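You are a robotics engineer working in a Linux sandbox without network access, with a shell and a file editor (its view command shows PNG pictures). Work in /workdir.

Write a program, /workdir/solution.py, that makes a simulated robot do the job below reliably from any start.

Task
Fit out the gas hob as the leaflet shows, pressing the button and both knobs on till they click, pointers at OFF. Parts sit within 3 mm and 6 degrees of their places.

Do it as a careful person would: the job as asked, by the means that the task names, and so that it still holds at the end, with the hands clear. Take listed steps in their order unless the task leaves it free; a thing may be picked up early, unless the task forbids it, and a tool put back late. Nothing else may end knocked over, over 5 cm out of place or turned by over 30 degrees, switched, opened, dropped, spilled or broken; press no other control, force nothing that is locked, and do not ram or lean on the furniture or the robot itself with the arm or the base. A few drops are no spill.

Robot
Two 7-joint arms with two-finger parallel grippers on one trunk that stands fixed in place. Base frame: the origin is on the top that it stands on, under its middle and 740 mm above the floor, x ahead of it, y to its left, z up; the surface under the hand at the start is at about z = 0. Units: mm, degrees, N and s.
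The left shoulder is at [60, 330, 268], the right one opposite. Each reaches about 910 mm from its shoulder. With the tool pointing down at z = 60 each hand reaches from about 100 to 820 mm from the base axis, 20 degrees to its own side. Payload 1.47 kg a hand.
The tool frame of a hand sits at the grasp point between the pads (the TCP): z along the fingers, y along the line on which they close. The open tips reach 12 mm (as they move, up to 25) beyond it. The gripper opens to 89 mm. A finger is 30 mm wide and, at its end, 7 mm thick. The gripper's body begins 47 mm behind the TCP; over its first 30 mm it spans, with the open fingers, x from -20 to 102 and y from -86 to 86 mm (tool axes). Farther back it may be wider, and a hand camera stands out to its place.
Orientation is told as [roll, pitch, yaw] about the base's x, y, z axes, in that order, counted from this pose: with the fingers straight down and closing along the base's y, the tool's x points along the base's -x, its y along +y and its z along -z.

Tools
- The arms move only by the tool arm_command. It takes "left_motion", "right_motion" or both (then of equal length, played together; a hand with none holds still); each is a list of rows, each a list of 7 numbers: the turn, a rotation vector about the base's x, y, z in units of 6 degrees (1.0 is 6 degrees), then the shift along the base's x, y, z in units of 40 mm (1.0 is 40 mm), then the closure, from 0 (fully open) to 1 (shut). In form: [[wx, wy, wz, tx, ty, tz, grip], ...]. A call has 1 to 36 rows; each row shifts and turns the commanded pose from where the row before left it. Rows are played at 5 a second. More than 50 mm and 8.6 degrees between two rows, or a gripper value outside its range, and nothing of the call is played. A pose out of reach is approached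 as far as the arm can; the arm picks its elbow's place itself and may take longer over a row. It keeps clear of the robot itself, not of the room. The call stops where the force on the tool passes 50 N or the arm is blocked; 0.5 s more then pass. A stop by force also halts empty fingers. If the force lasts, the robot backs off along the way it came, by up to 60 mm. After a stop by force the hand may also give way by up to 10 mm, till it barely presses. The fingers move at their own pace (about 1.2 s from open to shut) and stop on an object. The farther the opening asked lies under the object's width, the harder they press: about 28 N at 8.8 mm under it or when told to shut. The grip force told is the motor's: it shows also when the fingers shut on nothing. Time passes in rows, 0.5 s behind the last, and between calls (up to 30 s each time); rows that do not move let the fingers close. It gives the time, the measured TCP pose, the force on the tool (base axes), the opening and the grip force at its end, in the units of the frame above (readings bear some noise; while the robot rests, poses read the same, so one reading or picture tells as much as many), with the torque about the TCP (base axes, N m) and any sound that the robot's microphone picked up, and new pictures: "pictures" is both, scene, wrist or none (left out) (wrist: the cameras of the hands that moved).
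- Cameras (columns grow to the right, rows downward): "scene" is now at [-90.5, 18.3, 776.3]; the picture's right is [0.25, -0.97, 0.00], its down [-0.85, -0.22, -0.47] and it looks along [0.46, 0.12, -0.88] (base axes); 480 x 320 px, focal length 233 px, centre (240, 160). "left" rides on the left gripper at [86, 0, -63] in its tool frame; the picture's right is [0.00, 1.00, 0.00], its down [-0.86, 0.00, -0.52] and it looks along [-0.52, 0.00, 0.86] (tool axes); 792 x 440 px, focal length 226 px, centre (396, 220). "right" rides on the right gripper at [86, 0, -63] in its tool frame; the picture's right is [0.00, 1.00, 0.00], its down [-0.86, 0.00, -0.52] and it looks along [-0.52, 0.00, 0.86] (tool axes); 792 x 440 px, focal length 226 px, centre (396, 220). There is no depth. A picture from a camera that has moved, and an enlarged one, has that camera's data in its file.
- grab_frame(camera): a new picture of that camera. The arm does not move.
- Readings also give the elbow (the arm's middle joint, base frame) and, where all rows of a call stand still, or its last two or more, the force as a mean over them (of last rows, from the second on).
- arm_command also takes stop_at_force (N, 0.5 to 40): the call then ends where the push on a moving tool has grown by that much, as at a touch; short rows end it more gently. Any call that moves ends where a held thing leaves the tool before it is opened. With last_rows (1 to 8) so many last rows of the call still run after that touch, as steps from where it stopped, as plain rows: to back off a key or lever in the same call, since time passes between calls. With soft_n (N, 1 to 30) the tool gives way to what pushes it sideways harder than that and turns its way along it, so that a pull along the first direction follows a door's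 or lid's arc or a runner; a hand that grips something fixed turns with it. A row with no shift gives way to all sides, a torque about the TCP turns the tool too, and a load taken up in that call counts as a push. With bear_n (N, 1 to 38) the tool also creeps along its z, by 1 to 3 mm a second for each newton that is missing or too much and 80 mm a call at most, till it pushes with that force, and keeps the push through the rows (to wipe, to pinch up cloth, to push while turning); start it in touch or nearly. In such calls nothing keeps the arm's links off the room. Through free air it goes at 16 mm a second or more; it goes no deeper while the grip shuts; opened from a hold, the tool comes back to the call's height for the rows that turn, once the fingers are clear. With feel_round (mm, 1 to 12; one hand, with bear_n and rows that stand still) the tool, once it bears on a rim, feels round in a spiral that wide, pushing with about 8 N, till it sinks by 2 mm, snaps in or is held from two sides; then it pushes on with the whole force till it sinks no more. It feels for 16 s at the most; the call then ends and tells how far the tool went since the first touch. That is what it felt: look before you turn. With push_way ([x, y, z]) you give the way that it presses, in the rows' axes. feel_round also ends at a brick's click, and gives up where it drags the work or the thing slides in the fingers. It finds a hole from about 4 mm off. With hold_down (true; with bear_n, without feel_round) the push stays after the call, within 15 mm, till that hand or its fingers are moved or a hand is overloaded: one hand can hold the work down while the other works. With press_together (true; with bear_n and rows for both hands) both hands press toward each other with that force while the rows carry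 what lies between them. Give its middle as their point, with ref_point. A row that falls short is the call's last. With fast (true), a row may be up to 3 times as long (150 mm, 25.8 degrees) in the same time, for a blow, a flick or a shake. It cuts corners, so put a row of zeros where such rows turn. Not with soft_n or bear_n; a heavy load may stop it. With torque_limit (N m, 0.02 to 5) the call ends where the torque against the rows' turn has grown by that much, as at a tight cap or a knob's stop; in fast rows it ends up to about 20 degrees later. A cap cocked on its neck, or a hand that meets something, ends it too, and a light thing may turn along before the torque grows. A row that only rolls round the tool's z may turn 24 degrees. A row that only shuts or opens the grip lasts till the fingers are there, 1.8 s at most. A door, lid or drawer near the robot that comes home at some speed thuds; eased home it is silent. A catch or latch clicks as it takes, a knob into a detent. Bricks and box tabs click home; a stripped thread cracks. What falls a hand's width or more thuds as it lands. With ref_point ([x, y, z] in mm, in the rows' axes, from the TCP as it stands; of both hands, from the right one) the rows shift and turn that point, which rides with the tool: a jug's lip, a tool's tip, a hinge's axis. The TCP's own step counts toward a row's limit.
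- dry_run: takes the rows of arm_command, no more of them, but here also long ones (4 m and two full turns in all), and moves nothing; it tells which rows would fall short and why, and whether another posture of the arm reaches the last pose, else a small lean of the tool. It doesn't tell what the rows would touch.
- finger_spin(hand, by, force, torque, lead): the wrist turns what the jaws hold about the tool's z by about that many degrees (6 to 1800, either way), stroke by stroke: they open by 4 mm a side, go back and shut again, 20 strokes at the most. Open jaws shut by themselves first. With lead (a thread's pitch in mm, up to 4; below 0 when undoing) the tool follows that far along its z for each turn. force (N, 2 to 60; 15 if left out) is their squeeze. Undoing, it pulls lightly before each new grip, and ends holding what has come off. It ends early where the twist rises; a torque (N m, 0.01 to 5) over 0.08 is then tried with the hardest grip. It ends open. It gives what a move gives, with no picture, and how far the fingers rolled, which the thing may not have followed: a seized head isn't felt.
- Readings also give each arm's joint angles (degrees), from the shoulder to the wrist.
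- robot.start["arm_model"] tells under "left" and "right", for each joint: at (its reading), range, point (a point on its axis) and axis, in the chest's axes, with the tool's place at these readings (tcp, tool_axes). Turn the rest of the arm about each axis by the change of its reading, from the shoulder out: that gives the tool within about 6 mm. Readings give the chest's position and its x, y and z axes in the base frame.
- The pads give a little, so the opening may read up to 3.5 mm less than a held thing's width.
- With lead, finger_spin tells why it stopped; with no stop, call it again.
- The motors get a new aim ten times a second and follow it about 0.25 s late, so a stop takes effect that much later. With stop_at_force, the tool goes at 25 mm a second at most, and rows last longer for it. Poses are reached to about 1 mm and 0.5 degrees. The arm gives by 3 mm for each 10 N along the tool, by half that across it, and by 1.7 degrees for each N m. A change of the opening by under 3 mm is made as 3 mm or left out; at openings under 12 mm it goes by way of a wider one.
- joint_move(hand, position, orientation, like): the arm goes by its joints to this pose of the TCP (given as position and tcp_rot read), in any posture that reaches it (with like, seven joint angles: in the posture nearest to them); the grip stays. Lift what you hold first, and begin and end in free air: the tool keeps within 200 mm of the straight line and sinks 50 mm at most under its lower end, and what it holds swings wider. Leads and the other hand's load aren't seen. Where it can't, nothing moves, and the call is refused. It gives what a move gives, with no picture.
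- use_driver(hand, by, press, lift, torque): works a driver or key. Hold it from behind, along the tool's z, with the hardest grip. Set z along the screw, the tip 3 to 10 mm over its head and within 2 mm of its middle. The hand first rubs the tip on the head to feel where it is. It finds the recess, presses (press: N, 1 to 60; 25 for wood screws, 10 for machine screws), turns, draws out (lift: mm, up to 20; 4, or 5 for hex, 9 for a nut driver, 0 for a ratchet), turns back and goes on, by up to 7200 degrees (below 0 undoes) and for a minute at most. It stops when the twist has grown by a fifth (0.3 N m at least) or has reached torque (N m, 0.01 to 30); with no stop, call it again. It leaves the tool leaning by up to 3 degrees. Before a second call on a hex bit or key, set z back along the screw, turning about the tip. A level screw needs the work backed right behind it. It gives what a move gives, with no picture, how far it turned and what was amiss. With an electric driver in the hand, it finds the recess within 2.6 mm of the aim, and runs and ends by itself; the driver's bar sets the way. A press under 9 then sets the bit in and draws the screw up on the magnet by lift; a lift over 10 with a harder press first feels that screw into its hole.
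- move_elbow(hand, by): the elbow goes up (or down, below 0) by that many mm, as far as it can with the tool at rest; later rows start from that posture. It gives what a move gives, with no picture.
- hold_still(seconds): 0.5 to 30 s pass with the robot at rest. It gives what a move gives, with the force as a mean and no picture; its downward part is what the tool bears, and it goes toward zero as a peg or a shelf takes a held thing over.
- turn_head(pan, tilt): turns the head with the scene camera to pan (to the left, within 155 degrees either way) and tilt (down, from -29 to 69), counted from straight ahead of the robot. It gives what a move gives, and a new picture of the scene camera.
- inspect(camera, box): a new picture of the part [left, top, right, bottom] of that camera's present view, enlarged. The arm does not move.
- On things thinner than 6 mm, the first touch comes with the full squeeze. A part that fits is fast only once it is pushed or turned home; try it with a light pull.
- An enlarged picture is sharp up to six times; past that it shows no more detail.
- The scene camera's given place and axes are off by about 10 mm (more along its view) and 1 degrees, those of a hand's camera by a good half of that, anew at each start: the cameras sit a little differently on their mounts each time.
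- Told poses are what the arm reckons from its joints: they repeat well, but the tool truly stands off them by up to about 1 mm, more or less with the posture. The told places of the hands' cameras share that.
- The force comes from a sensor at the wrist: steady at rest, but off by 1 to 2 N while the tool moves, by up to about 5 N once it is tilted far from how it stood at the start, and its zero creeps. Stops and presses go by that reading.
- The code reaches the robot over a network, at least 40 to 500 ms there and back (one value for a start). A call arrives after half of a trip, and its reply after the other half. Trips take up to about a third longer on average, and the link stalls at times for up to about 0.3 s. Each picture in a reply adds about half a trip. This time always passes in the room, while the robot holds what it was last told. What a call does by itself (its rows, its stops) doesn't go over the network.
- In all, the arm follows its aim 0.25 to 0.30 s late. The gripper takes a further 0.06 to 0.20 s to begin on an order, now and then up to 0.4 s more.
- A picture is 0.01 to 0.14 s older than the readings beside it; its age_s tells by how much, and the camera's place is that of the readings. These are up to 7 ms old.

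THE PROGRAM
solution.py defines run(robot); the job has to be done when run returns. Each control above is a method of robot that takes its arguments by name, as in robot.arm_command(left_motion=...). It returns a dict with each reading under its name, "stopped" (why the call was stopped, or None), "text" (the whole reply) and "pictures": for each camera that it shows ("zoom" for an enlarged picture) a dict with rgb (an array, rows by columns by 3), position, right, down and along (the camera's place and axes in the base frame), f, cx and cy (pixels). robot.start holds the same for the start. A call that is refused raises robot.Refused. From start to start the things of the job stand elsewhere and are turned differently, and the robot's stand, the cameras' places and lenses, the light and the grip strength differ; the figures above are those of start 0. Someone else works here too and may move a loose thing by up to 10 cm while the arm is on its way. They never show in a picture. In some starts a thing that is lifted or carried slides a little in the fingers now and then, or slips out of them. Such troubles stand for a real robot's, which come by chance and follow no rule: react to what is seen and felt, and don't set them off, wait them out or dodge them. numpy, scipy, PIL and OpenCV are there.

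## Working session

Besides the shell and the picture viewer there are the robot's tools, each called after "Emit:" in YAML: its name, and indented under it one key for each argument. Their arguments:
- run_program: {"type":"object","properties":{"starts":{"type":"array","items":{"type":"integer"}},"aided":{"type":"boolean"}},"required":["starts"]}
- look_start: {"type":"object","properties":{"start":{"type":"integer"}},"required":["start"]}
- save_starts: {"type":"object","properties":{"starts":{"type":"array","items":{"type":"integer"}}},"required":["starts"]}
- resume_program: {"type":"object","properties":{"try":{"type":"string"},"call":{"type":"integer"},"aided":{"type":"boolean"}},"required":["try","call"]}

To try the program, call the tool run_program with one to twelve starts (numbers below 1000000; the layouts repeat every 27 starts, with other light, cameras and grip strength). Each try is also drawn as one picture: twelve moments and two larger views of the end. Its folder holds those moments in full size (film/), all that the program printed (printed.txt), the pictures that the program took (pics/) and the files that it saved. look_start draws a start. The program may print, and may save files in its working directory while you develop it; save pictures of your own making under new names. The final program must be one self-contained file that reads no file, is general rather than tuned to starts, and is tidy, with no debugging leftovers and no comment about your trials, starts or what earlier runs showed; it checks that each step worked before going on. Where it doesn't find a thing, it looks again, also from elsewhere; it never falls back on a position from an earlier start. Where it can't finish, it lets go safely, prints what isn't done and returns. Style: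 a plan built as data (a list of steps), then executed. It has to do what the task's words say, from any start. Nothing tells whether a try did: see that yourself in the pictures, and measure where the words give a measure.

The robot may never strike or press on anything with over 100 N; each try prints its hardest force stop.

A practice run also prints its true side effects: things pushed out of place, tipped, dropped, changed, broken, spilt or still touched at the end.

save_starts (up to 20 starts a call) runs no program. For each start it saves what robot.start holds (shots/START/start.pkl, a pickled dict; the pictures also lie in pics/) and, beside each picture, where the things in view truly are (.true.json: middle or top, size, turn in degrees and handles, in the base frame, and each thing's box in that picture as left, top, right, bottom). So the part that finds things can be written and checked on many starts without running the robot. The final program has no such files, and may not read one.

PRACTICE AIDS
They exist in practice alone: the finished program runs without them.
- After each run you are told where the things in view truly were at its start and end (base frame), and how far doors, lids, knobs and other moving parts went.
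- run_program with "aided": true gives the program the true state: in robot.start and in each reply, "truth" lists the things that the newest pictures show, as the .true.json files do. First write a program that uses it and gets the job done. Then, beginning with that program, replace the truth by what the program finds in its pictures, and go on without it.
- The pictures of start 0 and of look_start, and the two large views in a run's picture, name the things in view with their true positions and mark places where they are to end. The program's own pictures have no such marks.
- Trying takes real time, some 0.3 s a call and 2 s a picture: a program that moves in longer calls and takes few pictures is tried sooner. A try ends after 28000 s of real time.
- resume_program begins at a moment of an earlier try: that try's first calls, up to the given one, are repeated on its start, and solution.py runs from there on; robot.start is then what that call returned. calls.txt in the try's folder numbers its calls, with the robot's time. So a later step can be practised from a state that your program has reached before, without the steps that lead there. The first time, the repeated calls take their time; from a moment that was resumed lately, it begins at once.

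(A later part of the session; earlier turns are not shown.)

View /workdir/v/scenes0.png

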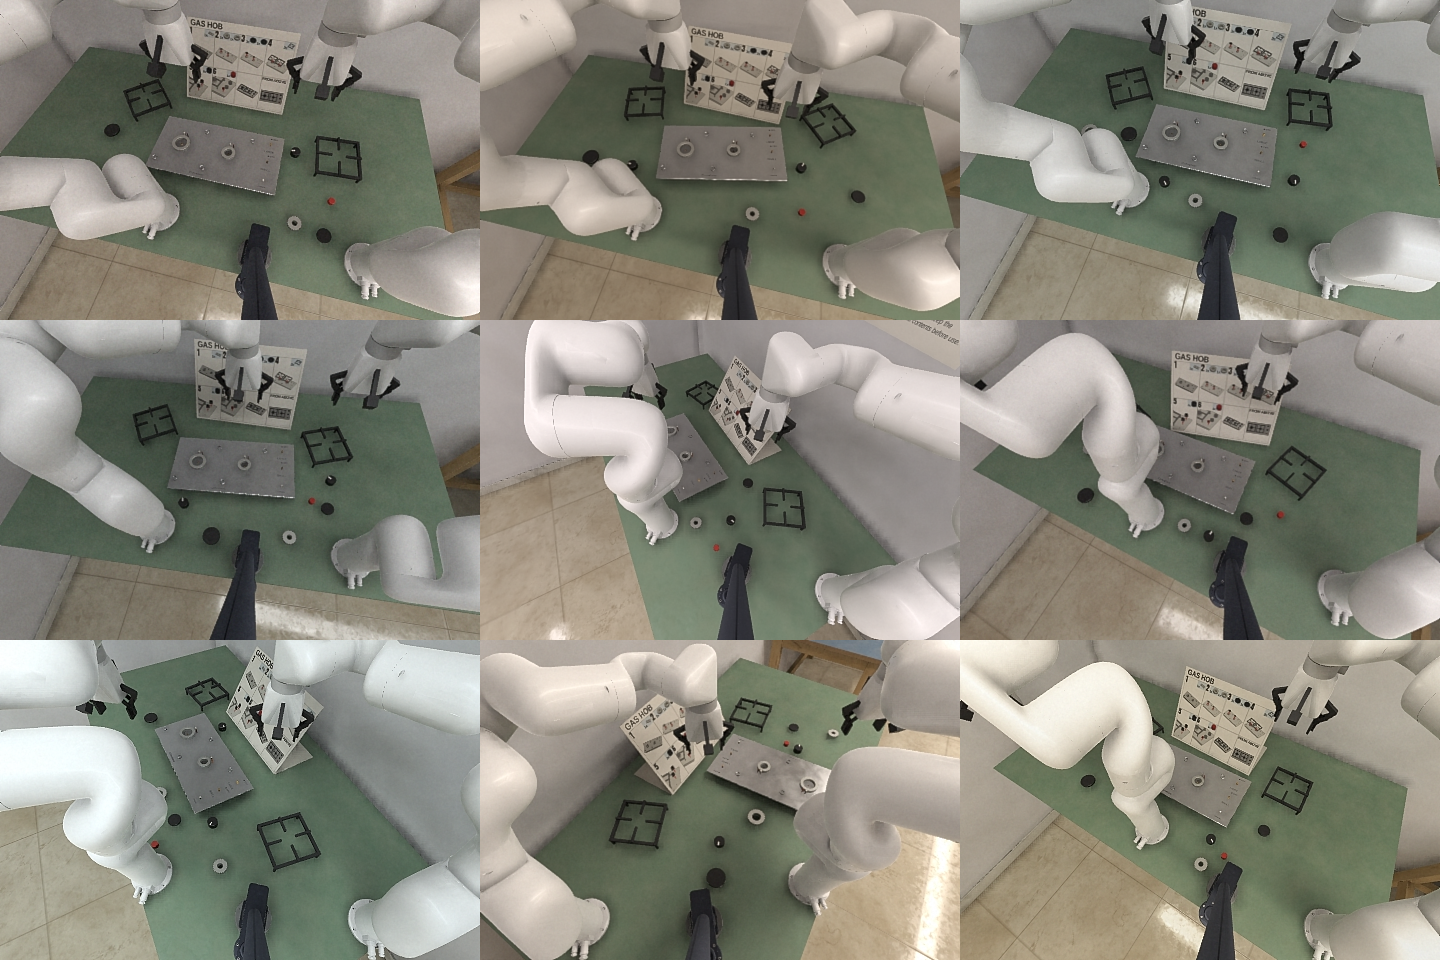

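View /workdir/v/scenes1.png

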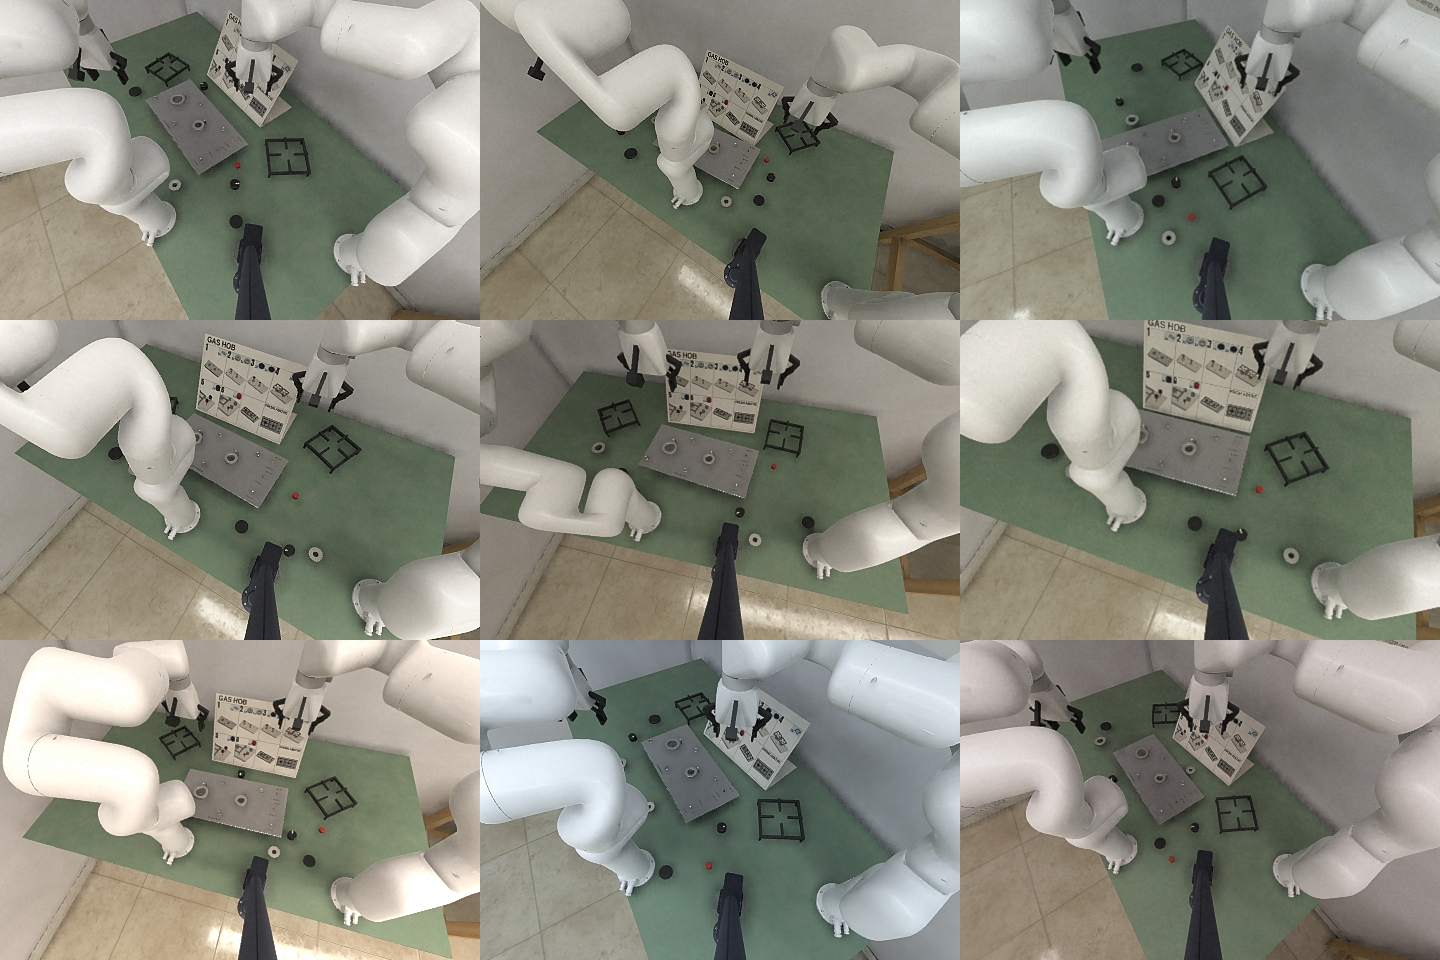

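View /workdir/v/scenes2.png

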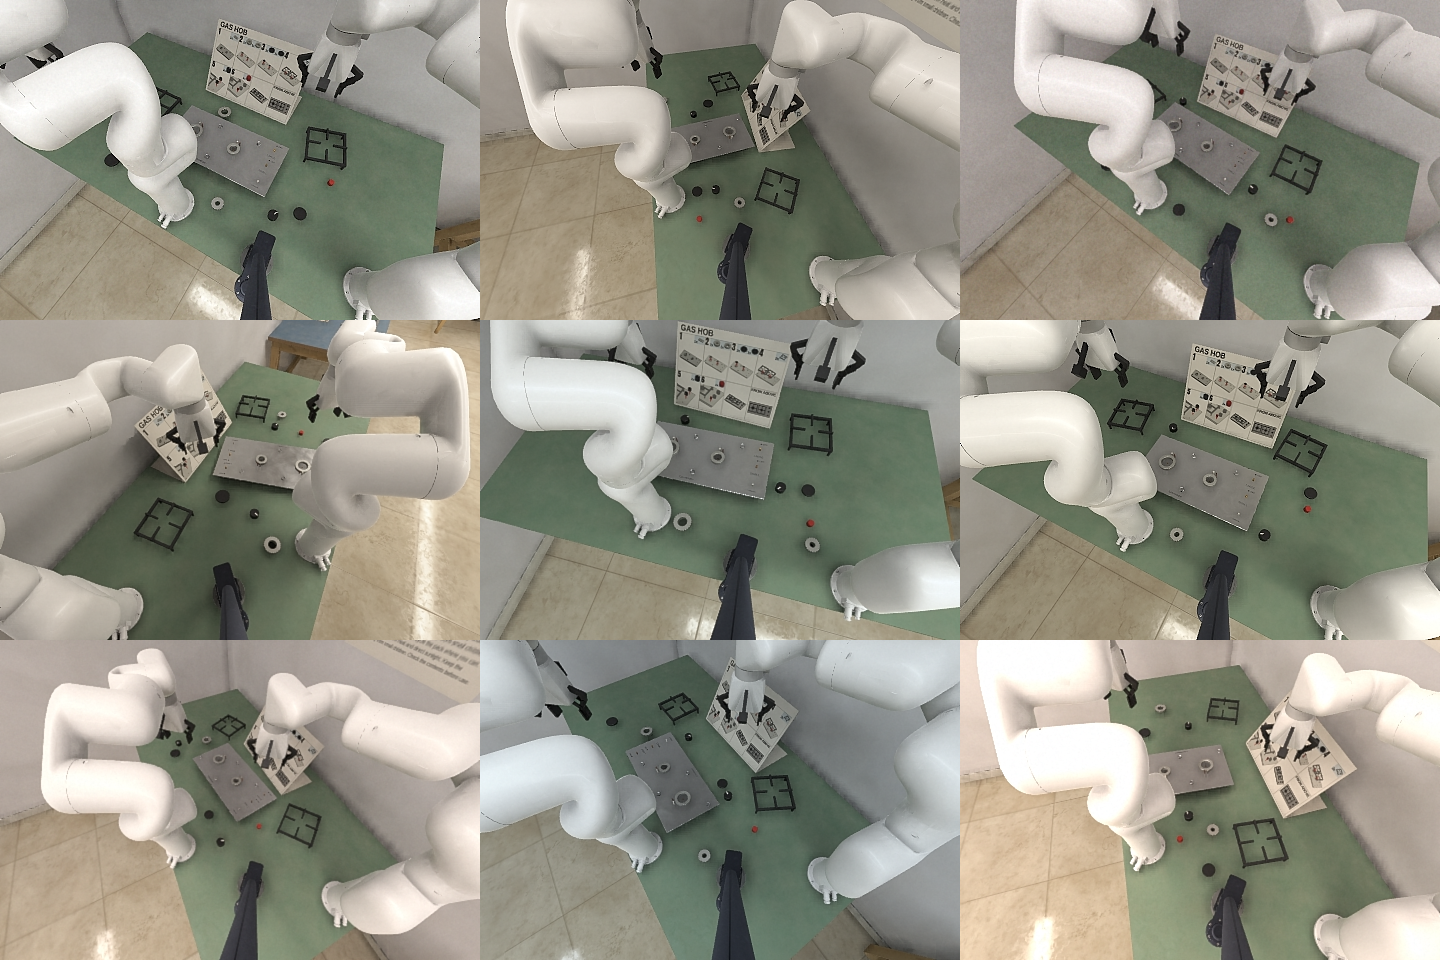

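```bash
cd /workdir; cat > base.py <<'EOF'
import numpy as np, math
from scipy.spatial.transform import Rotation as Rot
R0=np.diag([-1.,1,-1])
def rot_of(rpy): return Rot.from_euler('xyz',rpy,degrees=True).as_matrix()@R0
class A:
    def __init__(s,robot):
        s.r=robot; s.last=robot.start; s.grip={'left':0.,'right':0.}
    def pose(s,h): return np.array(s.last[h+'_position']),rot_of(s.last[h+'_tcp_rot'])
    def rows(s,h,p,R,g,step=40,ang=8):
        p0,R1=s.pose(h)
        d=np.array(p,float)-p0; w=Rot.from_matrix(R@R1.T).as_rotvec(degrees=True)
        n=int(max(1,math.ceil(np.linalg.norm(d)/step),math.ceil(np.linalg.norm(w)/ang)))
        return [list(w/n/6)+list(d/n/40)+[g]]*n
    def go(s,h,p,rpy=(0,0,0),g=None,step=40,**kw):
        if g is not None: s.grip[h]=g
        R=rot_of(rpy) if np.ndim(rpy)==1 else rpy
        rows=s.rows(h,p,R,s.grip[h],step)
        while rows:
            s.last=s.r.arm_command(**{h+'_motion':rows[:36]},**kw); rows=rows[36:]
        print('go',h,np.round(p,1),'->',s.last[h+'_position'],s.last[h+'_tcp_rot'],s.last['stopped'],s.last[h+'_wrist_force'],s.last[h+'_grip_width'])
        return s.last
EOF
cat base.py > solution.py; cat >> solution.py <<'EOF'
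def run(robot):
    a=A(robot)
    print(robot.start.get('truth'))
    a.go('right',[350,-300,330])
    a.go('left',[380,216,200],(0,-30,0),g=0)
    r=robot.grab_frame(camera='left')
    print(r['text'])
    a.go('left',[380,216,120],(0,-50,0),g=0)
    r=robot.grab_frame(camera='left')
    a.go('left',[300,450,330],(0,0,0))
    r=robot.turn_head(pan=14,tilt=45)
    print(r['text'])
    r=robot.inspect(camera='scene',box=[160,60,320,200])
    print(r['text'],{k:(v if k!='rgb' else v.shape) for k,v in r['pictures']['zoom'].items()})
EOF
```

```text
(no output)
```

Emit:
run_program:
  starts: [0]
  aided: true

```text
start 0: the program ran to its end; ended at 12 s after 8 calls; force stops 0; side effects: none; picture: runs/003_start0/film.png
truly, at the start (base frame, mm): gas hob middle [306.0, 206.0, 33.0], turned -89.0 degrees; large burner crown middle [173.0, 491.0, 10.0], turned -77.0 degrees; large burner cap middle [315.0, 646.0, 8.0], turned 74.0 degrees; pan support middle [492.0, 572.0, 24.0], turned 42.0 degrees; small burner crown middle [127.0, -104.0, 10.0], turned 141.0 degrees; small burner cap middle [113.0, -200.0, 8.0], turned -56.0 degrees; pan support middle [399.0, -222.0, 24.0], turned 4.0 degrees; hob knob middle [393.0, -72.0, 12.0], turned 6.0 degrees; spark button middle [234.0, -216.0, 9.0], turned 167.0 degrees; gas hob leaflet middle [661.0, 216.0, 133.0], turned -90.0 degrees
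truly, at the end (base frame, mm): gas hob middle [306.0, 206.0, 33.0], turned -89.0 degrees; pan support middle [492.0, 572.0, 24.0], turned 42.0 degrees; small burner crown middle [127.0, -104.0, 10.0], turned 141.0 degrees; pan support middle [399.0, -222.0, 24.0], turned 4.0 degrees; hob knob middle [393.0, -72.0, 12.0], turned 6.0 degrees; spark button middle [234.0, -216.0, 9.0], turned 167.0 degrees
cap', 'centre': [315.0, 646.0, 8.0], 'size': [60.0, 60.0, 16.0], 'yaw': 74.0, 'tilt': 0, 'foot_top_z': [0.0, 16.0]}, {'name': 'pan support', 'centre': [492.0, 572.0, 24.0], 'size': [158.0, 158.0, 48.0], 'yaw': 42.0, 'tilt': 0, 'foot_top_z': [0.0, 48.0]}, {'name': 'small burner crown', 'centre': [127.0, -104.0, 10.0], 'size': [46.0, 46.0, 20.0], 'yaw': 141.0, 'tilt': 0, 'foot_top_z': [0.0, 20.0]}, {'name': 'small burner cap', 'centre': [113.0, -200.0, 8.0], 'size': [46.0, 46.0, 16.0], 'yaw': -56.0, 'tilt': 0, 'foot_top_z': [0.0, 16.0]}, {'name': 'pan support', 'centre': [399.0, -222.0, 24.0], 'size': [158.0, 158.0, 48.0], 'yaw': 4.0, 'tilt': 0, 'foot_top_z': [0.0, 48.0]}, {'name': 'hob knob', 'centre': [393.0, -72.0, 12.0], 'size': [36.0, 36.0, 24.0], 'yaw': 6.0, 'tilt': 0, 'foot_top_z': [0.0, 24.0]}, {'name': 'spark button', 'centre': [234.0, -216.0, 9.0], 'size': [22.0, 22.0, 18.0], 'yaw': 167.0, 'tilt': 0, 'foot_top_z': [0.0, 18.0]}, {'name': 'gas hob leaflet', 'centre': [661.0, 216.0, 133.0], 'size': [420.0, 193.0, 265.0], 'yaw': -90.0, 'tilt': 0, 'foot_top_z': [0.0, 265.0]}]
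go right [ 350 -300  330] -> [350.4, -299.8, 329.3] [0.0, 0.0, -0.1] None [0.2, 0.1, 0.3] 88.7
go left [380 216 200] -> [379.9, 216.3, 200.8] [0.2, -30.1, -0.1] None [-0.1, -0.3, -0.3] 88.7
taken
go left [380 216 120] -> [379.9, 215.9, 119.1] [-0.3, -49.8, 0.3] None [0.5, -0.1, -0.4] 88.7
go left [300 450 330] -> [299.3, 450.0, 330.6] [-0.1, -0.3, -0.1] None [-0.2, 0.2, 0.2] 88.7
time_s: 11.5
left_position: [299.5, 449.9, 330.4]
left_tcp_rot: [0.0, -0.3, -0.2]
left_wrist_force: [0.0, -0.1, 0.0]
left_wrist_torque: [0.0, 0.0, 0.0]
left_grip_width: 88.7
left_grasp_force: 0.1
left_joint angles: [-79.9, -17.2, 40.8, 112.9, -168.6, -80.2, -42.5]
left_elbow: [85.1, 276.0, 560.1]
right_position: [350.5, -299.8, 329.4]
right_tcp_rot: [0.0, 0.0, -0.1]
right_wrist_force: [0.0, 0.1, -0.1]
right_wrist_torque: [-0.01, 0.0, 0.0]
right_grip_width: 88.7
right_grasp_force: 0.2
right_joint angles: [26.1, -38.1, -14.0, 132.4, -8.6, 85.0, -164.2]
right_elbow: [-61.1, -403.0, 530.0]
chest position: [-0.0, -0.2, 268.0]
chest axes: [[1.0, 0.0, 0.0], [0.0, 1.0, 0.0], [0.0, 0.0, 1.0]]
head pan, tilt: [13.9, 45.0]
2.29 times; it has an f, cx and cy of its own {'position': array([-70.7,  22.2, 800.4]), 'right': array([ 0.2406, -0.9706,  0.    ]), 'down': array([-0.6863, -0.1701, -0.7071]), 'along': array([ 0.6864,  0.1701, -0.7071]), 'f': 532.2, 'cx': 240.0, 'cy': 228.6, 'age_s': 0.021, 'rgb': (320, 480, 3)}
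```

```bash
cd /workdir; ls -R runs/003_start0; cat runs/003_start0/calls.txt; head -c 3000 runs/003_start0/printed.txt
```

```text
runs/003_start0:
calls.txt
film
film.png
pics
printed.txt
solution.py

runs/003_start0/film:
00_0s.png
01_0s.png
02_7s.png
03_7s.png
04_7s.png
05_7s.png
06_11s.png
07_11s.png
08_11s.png
09_11s.png
10_12s.png
11_12s.png

runs/003_start0/pics:
000_left.json
000_left.png
000_right.json
000_right.png
000_scene.json
000_scene.png
003_left.json
003_left.png
006_left.json
006_left.png
008_scene.json
008_scene.png
009_zoom.json
009_zoom.png
1 2.9 s arm_command
2 4.6 s arm_command
3 4.8 s grab_frame
4 6.8 s arm_command
5 7.0 s grab_frame
6 10.1 s arm_command
7 11.5 s turn_head
8 11.8 s inspect
[{'name': 'gas hob', 'centre': [306.0, 206.0, 33.0], 'size': [460.0, 230.0, 65.0], 'yaw': -89.0, 'tilt': 0, 'foot_top_z': [0.0, 65.0]}, {'name': 'large burner crown', 'centre': [173.0, 491.0, 10.0], 'size': [60.0, 60.0, 20.0], 'yaw': -77.0, 'tilt': 0, 'foot_top_z': [0.0, 20.0]}, {'name': 'large burner cap', 'centre': [315.0, 646.0, 8.0], 'size': [60.0, 60.0, 16.0], 'yaw': 74.0, 'tilt': 0, 'foot_top_z': [0.0, 16.0]}, {'name': 'pan support', 'centre': [492.0, 572.0, 24.0], 'size': [158.0, 158.0, 48.0], 'yaw': 42.0, 'tilt': 0, 'foot_top_z': [0.0, 48.0]}, {'name': 'small burner crown', 'centre': [127.0, -104.0, 10.0], 'size': [46.0, 46.0, 20.0], 'yaw': 141.0, 'tilt': 0, 'foot_top_z': [0.0, 20.0]}, {'name': 'small burner cap', 'centre': [113.0, -200.0, 8.0], 'size': [46.0, 46.0, 16.0], 'yaw': -56.0, 'tilt': 0, 'foot_top_z': [0.0, 16.0]}, {'name': 'pan support', 'centre': [399.0, -222.0, 24.0], 'size': [158.0, 158.0, 48.0], 'yaw': 4.0, 'tilt': 0, 'foot_top_z': [0.0, 48.0]}, {'name': 'hob knob', 'centre': [393.0, -72.0, 12.0], 'size': [36.0, 36.0, 24.0], 'yaw': 6.0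, 'tilt': 0, 'foot_top_z': [0.0, 24.0]}, {'name': 'spark button', 'centre': [234.0, -216.0, 9.0], 'size': [22.0, 22.0, 18.0], 'yaw': 167.0, 'tilt': 0, 'foot_top_z': [0.0, 18.0]}, {'name': 'gas hob leaflet', 'centre': [661.0, 216.0, 133.0], 'size': [420.0, 193.0, 265.0], 'yaw': -90.0, 'tilt': 0, 'foot_top_z': [0.0, 265.0]}]
go right [ 350 -300  330] -> [350.4, -299.8, 329.3] [0.0, 0.0, -0.1] None [0.2, 0.1, 0.3] 88.7
go left [380 216 200] -> [379.9, 216.3, 200.8] [0.2, -30.1, -0.1] None [-0.1, -0.3, -0.3] 88.7
taken
go left [380 216 120] -> [379.9, 215.9, 119.1] [-0.3, -49.8, 0.3] None [0.5, -0.1, -0.4] 88.7
go left [300 450 330] -> [299.3, 450.0, 330.6] [-0.1, -0.3, -0.1] None [-0.2, 0.2, 0.2] 88.7
time_s: 11.5
left_position: [299.5, 449.9, 330.4]
left_tcp_rot: [0.0, -0.3, -0.2]
left_wrist_force: [0.0, -0.1, 0.0]
left_wrist_torque: [0.0, 0.0, 0.0]
left_grip_width: 88.7
left_grasp_force: 0.1
left_joint angles: [-79.9, -17.2, 40.8, 112.9, -168.6, -80.2, -42.5]
left_elbow: [85.1, 276.0, 560.1]
right_position: [350.5, -299.8, 329.4]
right_tcp_rot: [0.0, 0.0, -0.1]
right_wrist_force: [0.0, 0.1, -0.1]
right_wrist_torque: [-0.01, 0.0, 0.0]
right_grip_width: 88.7
right_grasp_force: 0.2
right_joint angles: [26.1, -38.1, -14.0, 132.4, -8.6, 85.0, -164.2]
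right_elbow: [-61.1, -403.0, 530.0]
chest position: [-0.0, -0.2, 268.0]
chest axes: [[1.0, 0.0, 0.0], [0.0, 1.0, 0.0], [0.0, 0.0, 1.0]]
head pan, tilt: [13.9, 45.0]
2.29 times; it has an f, cx and cy of its own {'position': array([-70.7,  22.2, 800.4]), 'right': array([ 0.2406, -0.9706,  0.    ]), 'down': array([-0.6863, -0.1701, -0.7071]), 'along': array([ 0.6864,  0.1701, -0.7071]), 'f': 532.2, 'cx': 240.0, 'cy': 228.6, 'age_s': 0.021, 'rgb': (320, 480, 3)}
```

View /workdir/runs/003_start0/film.png

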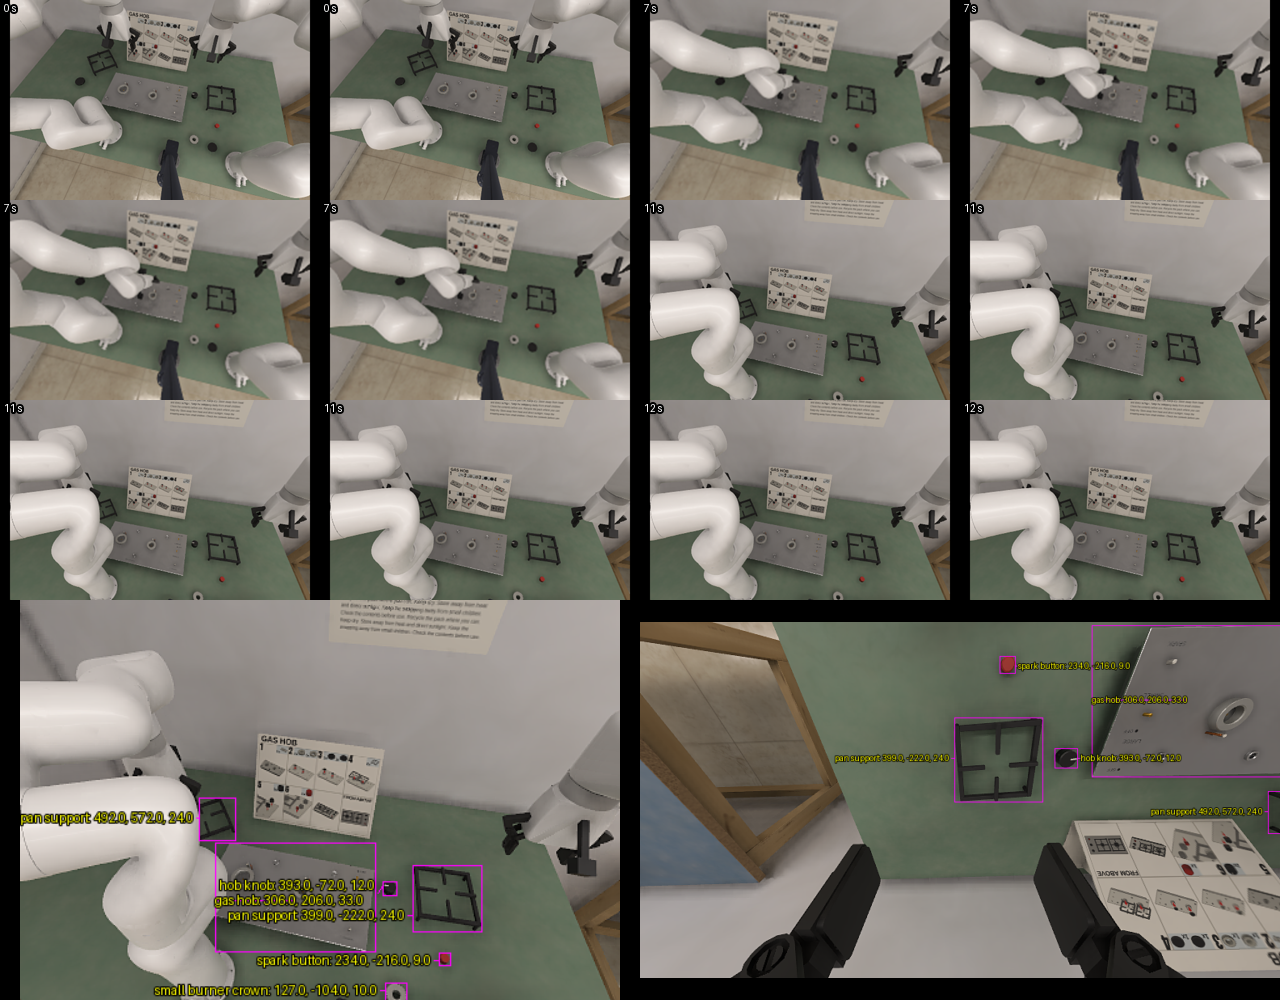

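View /workdir/runs/003_start0/pics/003_left.png

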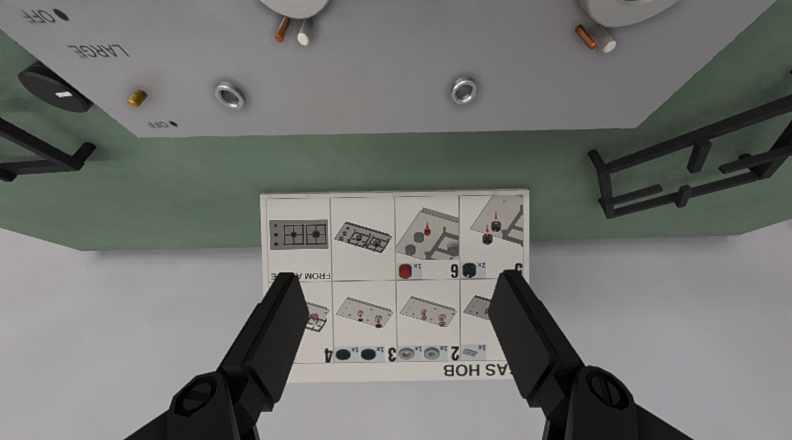

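View /workdir/runs/003_start0/pics/009_zoom.png

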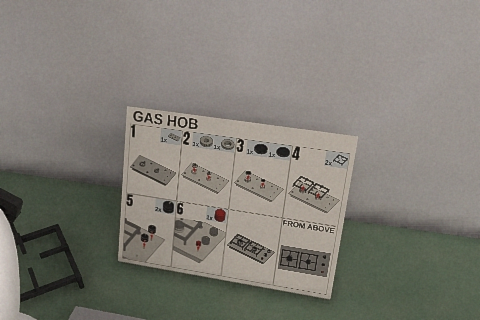

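```bash
cd /workdir; cat base.py > solution.py; cat >> solution.py <<'EOF'
from PIL import Image
def proj(pic,P):
    d=np.array(P,float)-pic['position']
    z=d@pic['along']
    return pic['cx']+pic['f']*(d@pic['right'])/z, pic['cy']+pic['f']*(d@pic['down'])/z, z
def zoom(robot,cam,pic,P,half):
    u,v,z=proj(pic,P); r=max(half*pic['f']/z,20)
    H,W=pic['rgb'].shape[:2]
    box=[max(0,int(u-r*W/H)),max(0,int(v-r)),min(W,int(u+r*W/H)),min(H,int(v+r))]
    o=robot.inspect(camera=cam,box=box); print(box,o['text'],o['pictures']['zoom']['rgb'].shape)
    return o['pictures']['zoom']
def run(robot):
    a=A(robot)
    a.go('right',[350,-300,330])
    a.go('left',[300,450,330],(0,0,0))
    r=robot.turn_head(pan=14,tilt=45)
    k=160/480*2.29/2.29
    for (x0,y0) in [(120,105),(225,120),(115,185),(220,200)]:
        b=[135+x0/2.29,60+y0/2.29,135+(x0+140)/2.29,60+(y0+100)/2.29]
        o=robot.inspect(camera='scene',box=[int(x) for x in b]); print(o['text'])
    # right hand: knob, support, button, crown, cap
    for P,half,h in [([393,-72,12],25,60),([234,-216,9],20,60),([399,-222,24],110,150)]:
        a.go('right',[P[0],P[1],200]); a.go('right',[P[0],P[1],h])
        pic=robot.grab_frame(camera='right')['pictures']['right']
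        zoom(robot,'right',pic,P,half)
        a.go('right',[P[0],P[1],200])
    a.go('right',[350,-300,330])
    for P,half,h in [([315,646,8],40,60)]:
        a.go('left',[P[0],P[1],200]); a.go('left',[P[0],P[1],h])
        pic=robot.grab_frame(camera='left')['pictures']['left']
        zoom(robot,'left',pic,P,half)
        a.go('left',[P[0],P[1],200])
    a.go('left',[250,491,200]); a.go('left',[250,491,70])
    pic=robot.grab_frame(camera='left')['pictures']['left']
    zoom(robot,'left',pic,[173,491,10],40)
    a.go('left',[250,491,200])
    a.go('left',[390,206,250])
    pic=robot.grab_frame(camera='left')['pictures']['left']
    zoom(robot,'left',pic,[306,206,40],135)
EOF
```

```text
(no output)
```

Emit:
run_program:
  starts: [0]

```text
start 0: the program ran to its end; ended at 40 s after 36 calls; force stops 0; side effects: none; picture: runs/004_start0/film.png
truly, at the start (base frame, mm): gas hob middle [306.0, 206.0, 33.0], turned -89.0 degrees; large burner crown middle [173.0, 491.0, 10.0], turned -77.0 degrees; large burner cap middle [315.0, 646.0, 8.0], turned 74.0 degrees; pan support middle [492.0, 572.0, 24.0], turned 42.0 degrees; small burner crown middle [127.0, -104.0, 10.0], turned 141.0 degrees; small burner cap middle [113.0, -200.0, 8.0], turned -56.0 degrees; pan support middle [399.0, -222.0, 24.0], turned 4.0 degrees; hob knob middle [393.0, -72.0, 12.0], turned 6.0 degrees; spark button middle [234.0, -216.0, 9.0], turned 167.0 degrees; gas hob leaflet middle [661.0, 216.0, 133.0], turned -90.0 degrees
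truly, at the end (base frame, mm): gas hob middle [306.0, 206.0, 33.0], turned -89.0 degrees; large burner cap middle [315.0, 646.0, 8.0], turned 74.0 degrees; pan support middle [492.0, 572.0, 24.0], turned 42.0 degrees; small burner crown middle [127.0, -104.0, 10.0], turned 141.0 degrees; pan support middle [399.0, -222.0, 24.0], turned 4.0 degrees; hob knob middle [149.0, 568.0, 12.0], turned -68.0 degrees; hob knob middle [393.0, -72.0, 12.0], turned 6.0 degrees; spark button middle [234.0, -216.0, 9.0], turned 167.0 degrees; gas hob leaflet middle [661.0, 216.0, 133.0], turned -90.0 degrees
go right [ 350 -300  330] -> [350.5, -299.3, 330.2] [0.0, 0.0, -0.1] None [-0.2, 0.0, -0.1] 88.7
go left [300 450 330] -> [299.7, 449.6, 330.1] [-0.1, 0.0, 0.0] None [0.1, 0.0, -0.3] 88.7
7.27 times; it has an f, cx and cy of its own
7.27 times; it has an f, cx and cy of its own
7.27 times; it has an f, cx and cy of its own
7.27 times; it has an f, cx and cy of its own
go right [393 -72 200] -> [392.7, -72.7, 199.2] [0.0, 0.0, 0.0] None [-0.2, -0.3, 0.1] 88.7
go right [393 -72  60] -> [392.8, -71.7, 60.0] [0.0, 0.1, -0.1] None [-0.9, -0.5, -0.3] 88.7
[319, 207, 466, 288] 5.39 times; it has an f, cx and cy of its own (440, 792, 3)
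go right [393 -72 200] -> [392.8, -73.1, 200.7] [0.0, 0.0, -0.1] None [-0.2, 0.1, 0.1] 88.7
go right [ 234 -216  200] -> [233.7, -215.2, 199.7] [-0.1, -0.1, 0.5] None [-0.2, 0.1, 0.2] 88.7
go right [ 234 -216   60] -> [233.7, -215.9, 60.0] [0.0, 0.2, 0.0] None [-0.6, -0.5, 0.2] 88.7
[335, 211, 450, 275] 6.88 times; it has an f, cx and cy of its own (440, 792, 3)
go right [ 234 -216  200] -> [234.3, -216.3, 200.2] [0.1, -0.1, 0.0] None [-0.3, 0.1, -0.2] 88.7
go right [ 399 -222  200] -> [399.3, -221.5, 199.4] [0.1, 0.2, 0.0] None [-0.7, -0.4, 0.0] 88.7
go right [ 399 -222  150] -> [398.7, -221.9, 150.1] [0.1, 0.1, 0.0] None [-0.5, 0.3, 0.4] 88.7
[176, 73, 611, 315] 1.82 times; it has an f, cx and cy of its own (440, 792, 3)
go right [ 399 -222  200] -> [398.7, -221.6, 201.2] [-0.3, -0.5, 0.0] None [0.1, -0.1, 0.1] 88.7
go right [ 350 -300  330] -> [350.2, -301.0, 329.4] [0.2, 0.2, -0.1] None [-0.2, 0.1, 0.4] 88.7
go left [315 646 200] -> [315.6, 646.7, 199.2] [-0.3, -0.1, 0.0] None [0.0, -0.3, -0.1] 88.7
go left [315 646  60] -> [315.6, 644.2, 130.4] [0.1, 0.0, 0.3] None [0.0, -0.1, 0.1] 88.7
[318, 148, 478, 237] 4.94 times; it has an f, cx and cy of its own (440, 792, 3)
go left [315 646 200] -> [315.6, 646.1, 201.2] [0.2, 0.1, 0.0] None [0.1, -0.2, 0.3] 88.7
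go left [250 491 200] -> [249.1, 491.0, 199.4] [0.2, 0.2, -0.1] None [-0.2, 0.0, 0.4] 88.7
go left [250 491  70] -> [250.3, 490.8, 69.7] [-0.6, 0.2, -0.1] None [0.0, 0.0, -0.2] 88.7
[249, 20, 544, 184] 2.68 times; it has an f, cx and cy of its own (440, 792, 3)
go left [250 491 200] -> [249.6, 491.5, 201.0] [0.1, -0.4, 0.2] None [-0.2, -0.1, 0.1] 88.7
go left [390 206 250] -> [390.2, 206.8, 248.2] [0.0, 0.2, 0.0] None [0.2, -0.2, 0.1] 88.7
[160, 0, 630, 215] 1.69 times; it has an f, cx and cy of its own (440, 792, 3)
```

```bash
cd /workdir; ls runs/004_start0/pics/*.png; cat > mont.py <<'EOF'
import sys
from PIL import Image
def mont(files,out,cols=2,scale=1.0,rot=False):
    ims=[Image.open(f).convert('RGB') if isinstance(f,str) else Image.fromarray(f) for f in files]
    if rot: ims=[i.rotate(180) for i in ims]
    ims=[i.resize((int(i.width*scale),int(i.height*scale)),Image.LANCZOS) for i in ims]
    w=max(i.width for i in ims);h=max(i.height for i in ims)
    W=Image.new('RGB',(w*cols,h*((len(ims)+cols-1)//cols)))
    for k,i in enumerate(ims): W.paste(i,((k%cols)*w,(k//cols)*h))
    W.save(out)
if __name__=='__main__':
    mont(sys.argv[5:],sys.argv[1],int(sys.argv[2]),float(sys.argv[3]),sys.argv[4]=='r')
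EOF
z=(runs/004_start0/pics/*zoom.png); python3 mont.py v/a.png 2 1.4 n ${z[@]:0:4}; python3 mont.py v/b.png 2 1 r ${z[@]:4:6}
```

```text
runs/004_start0/pics/000_left.png
runs/004_start0/pics/000_right.png
runs/004_start0/pics/000_scene.png
runs/004_start0/pics/003_scene.png
runs/004_start0/pics/004_zoom.png
runs/004_start0/pics/005_zoom.png
runs/004_start0/pics/006_zoom.png
runs/004_start0/pics/007_zoom.png
runs/004_start0/pics/011_right.png
runs/004_start0/pics/012_zoom.png
runs/004_start0/pics/017_right.png
runs/004_start0/pics/018_zoom.png
runs/004_start0/pics/022_right.png
runs/004_start0/pics/024_zoom.png
runs/004_start0/pics/030_left.png
runs/004_start0/pics/031_zoom.png
runs/004_start0/pics/036_left.png
runs/004_start0/pics/037_zoom.png
runs/004_start0/pics/041_left.png
runs/004_start0/pics/042_zoom.png
```

View /workdir/v/a.png

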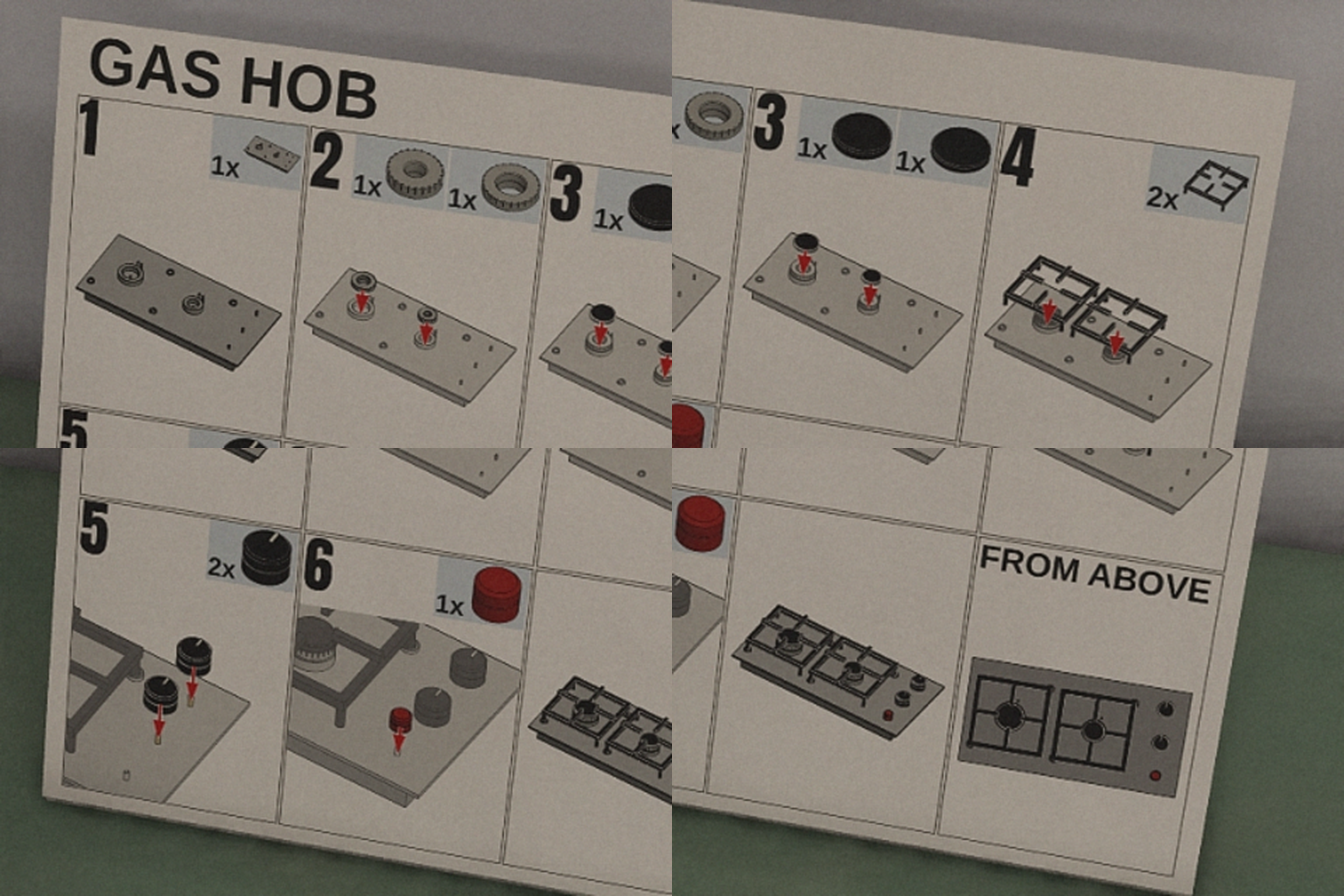

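View /workdir/v/b.png

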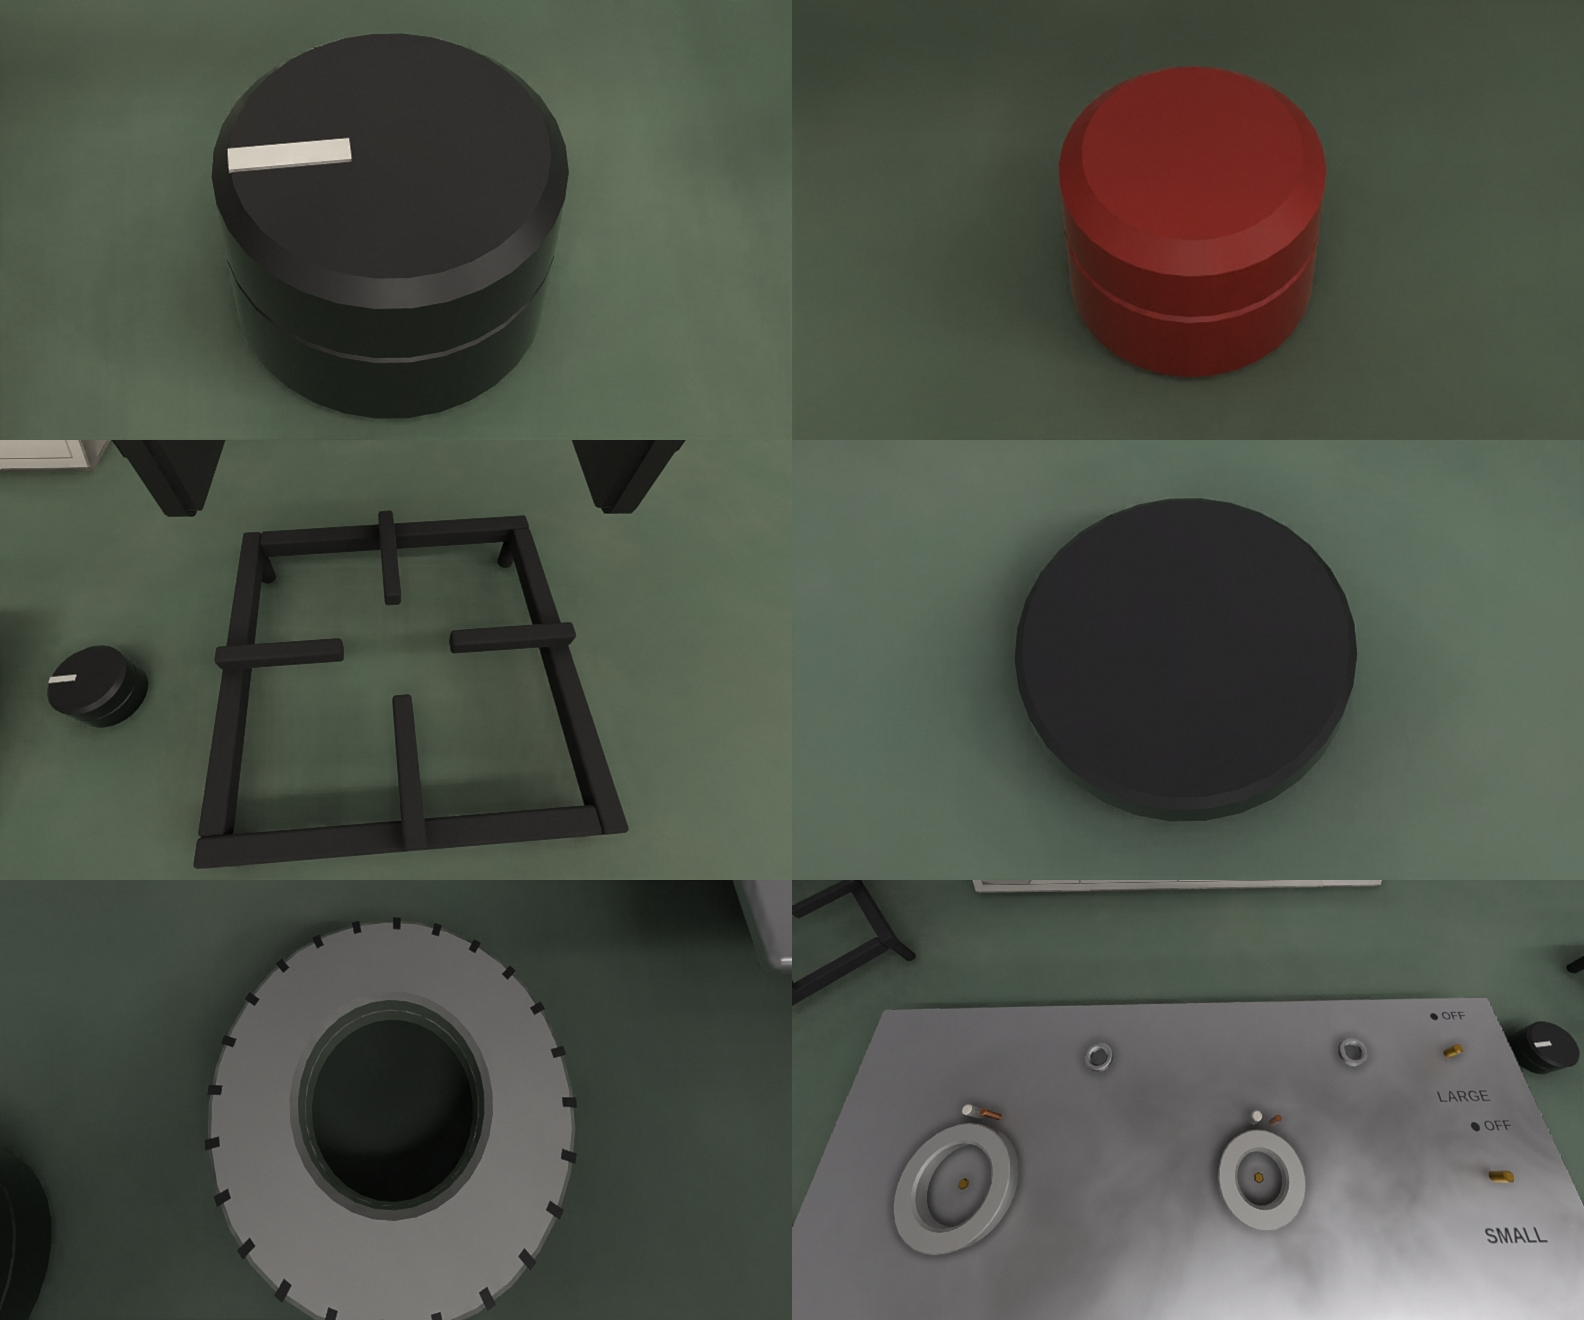

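```bash
cd /workdir; cat >> base.py <<'EOF'
def proj(pic,P):
    d=np.array(P,float)-pic['position']
    z=d@pic['along']
    return pic['cx']+pic['f']*(d@pic['right'])/z, pic['cy']+pic['f']*(d@pic['down'])/z, z
def cam_now(a,h):
    p,R=a.pose(h)
    return dict(position=p+R@np.array([86,0,-63.]),right=R@np.array([0,1.,0]),down=R@np.array([-.856,0,-.517]),along=R@np.array([-.517,0,.856]),f=225.9,cx=396,cy=220)
def zoom(a,cam,P,half):
    pic=cam_now(a,cam)
    u,v,z=proj(pic,P); r=max(half*pic['f']/z,20)
    H,W=440,792
    box=[max(0,int(u-r*W/H)),max(0,int(v-r)),min(W,int(u+r*W/H)),min(H,int(v+r))]
    o=a.r.inspect(camera=cam,box=box); print(box,o['text'])
    return o['pictures']['zoom']
EOF
cat base.py > solution.py; cat >> solution.py <<'EOF'
def run(robot):
    a=A(robot)
    a.go('left',[400,450,330],(0,0,0))
    a.go('right',[340,10,200])
    a.go('right',[340,10,110])
    zoom(a,'right',[310,10,45],20)
    zoom(a,'right',[375,10,45],20)
    a.go('right',[270,10,110])
    zoom(a,'right',[235,10,45],20)
    a.go('right',[390,10,110])
    zoom(a,'right',[310,10,45],20)
    a.go('right',[390,70,110])
    zoom(a,'right',[380,70,40],20)
    a.go('right',[320,150,110])
    zoom(a,'right',[310,150,45],45)
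    a.go('right',[320,150,200])
    a.go('right',[400,-100,300])
    a.go('right',[450,-100,100],(0,0,90))
    a.go('right',[310,-70,100],(0,0,90))
    zoom(a,'right',[310,10,45],30)
    zoom(a,'right',[310,150,45],45)
    print(robot.dry_run(right_motion=[[0,0,0,0,0,2,0],[0,0,15,0,0,0,0],[0,0,15,0,0,0,0],[0,0,0,30,0,0,0]]))
EOF
```

```text
(no output)
```

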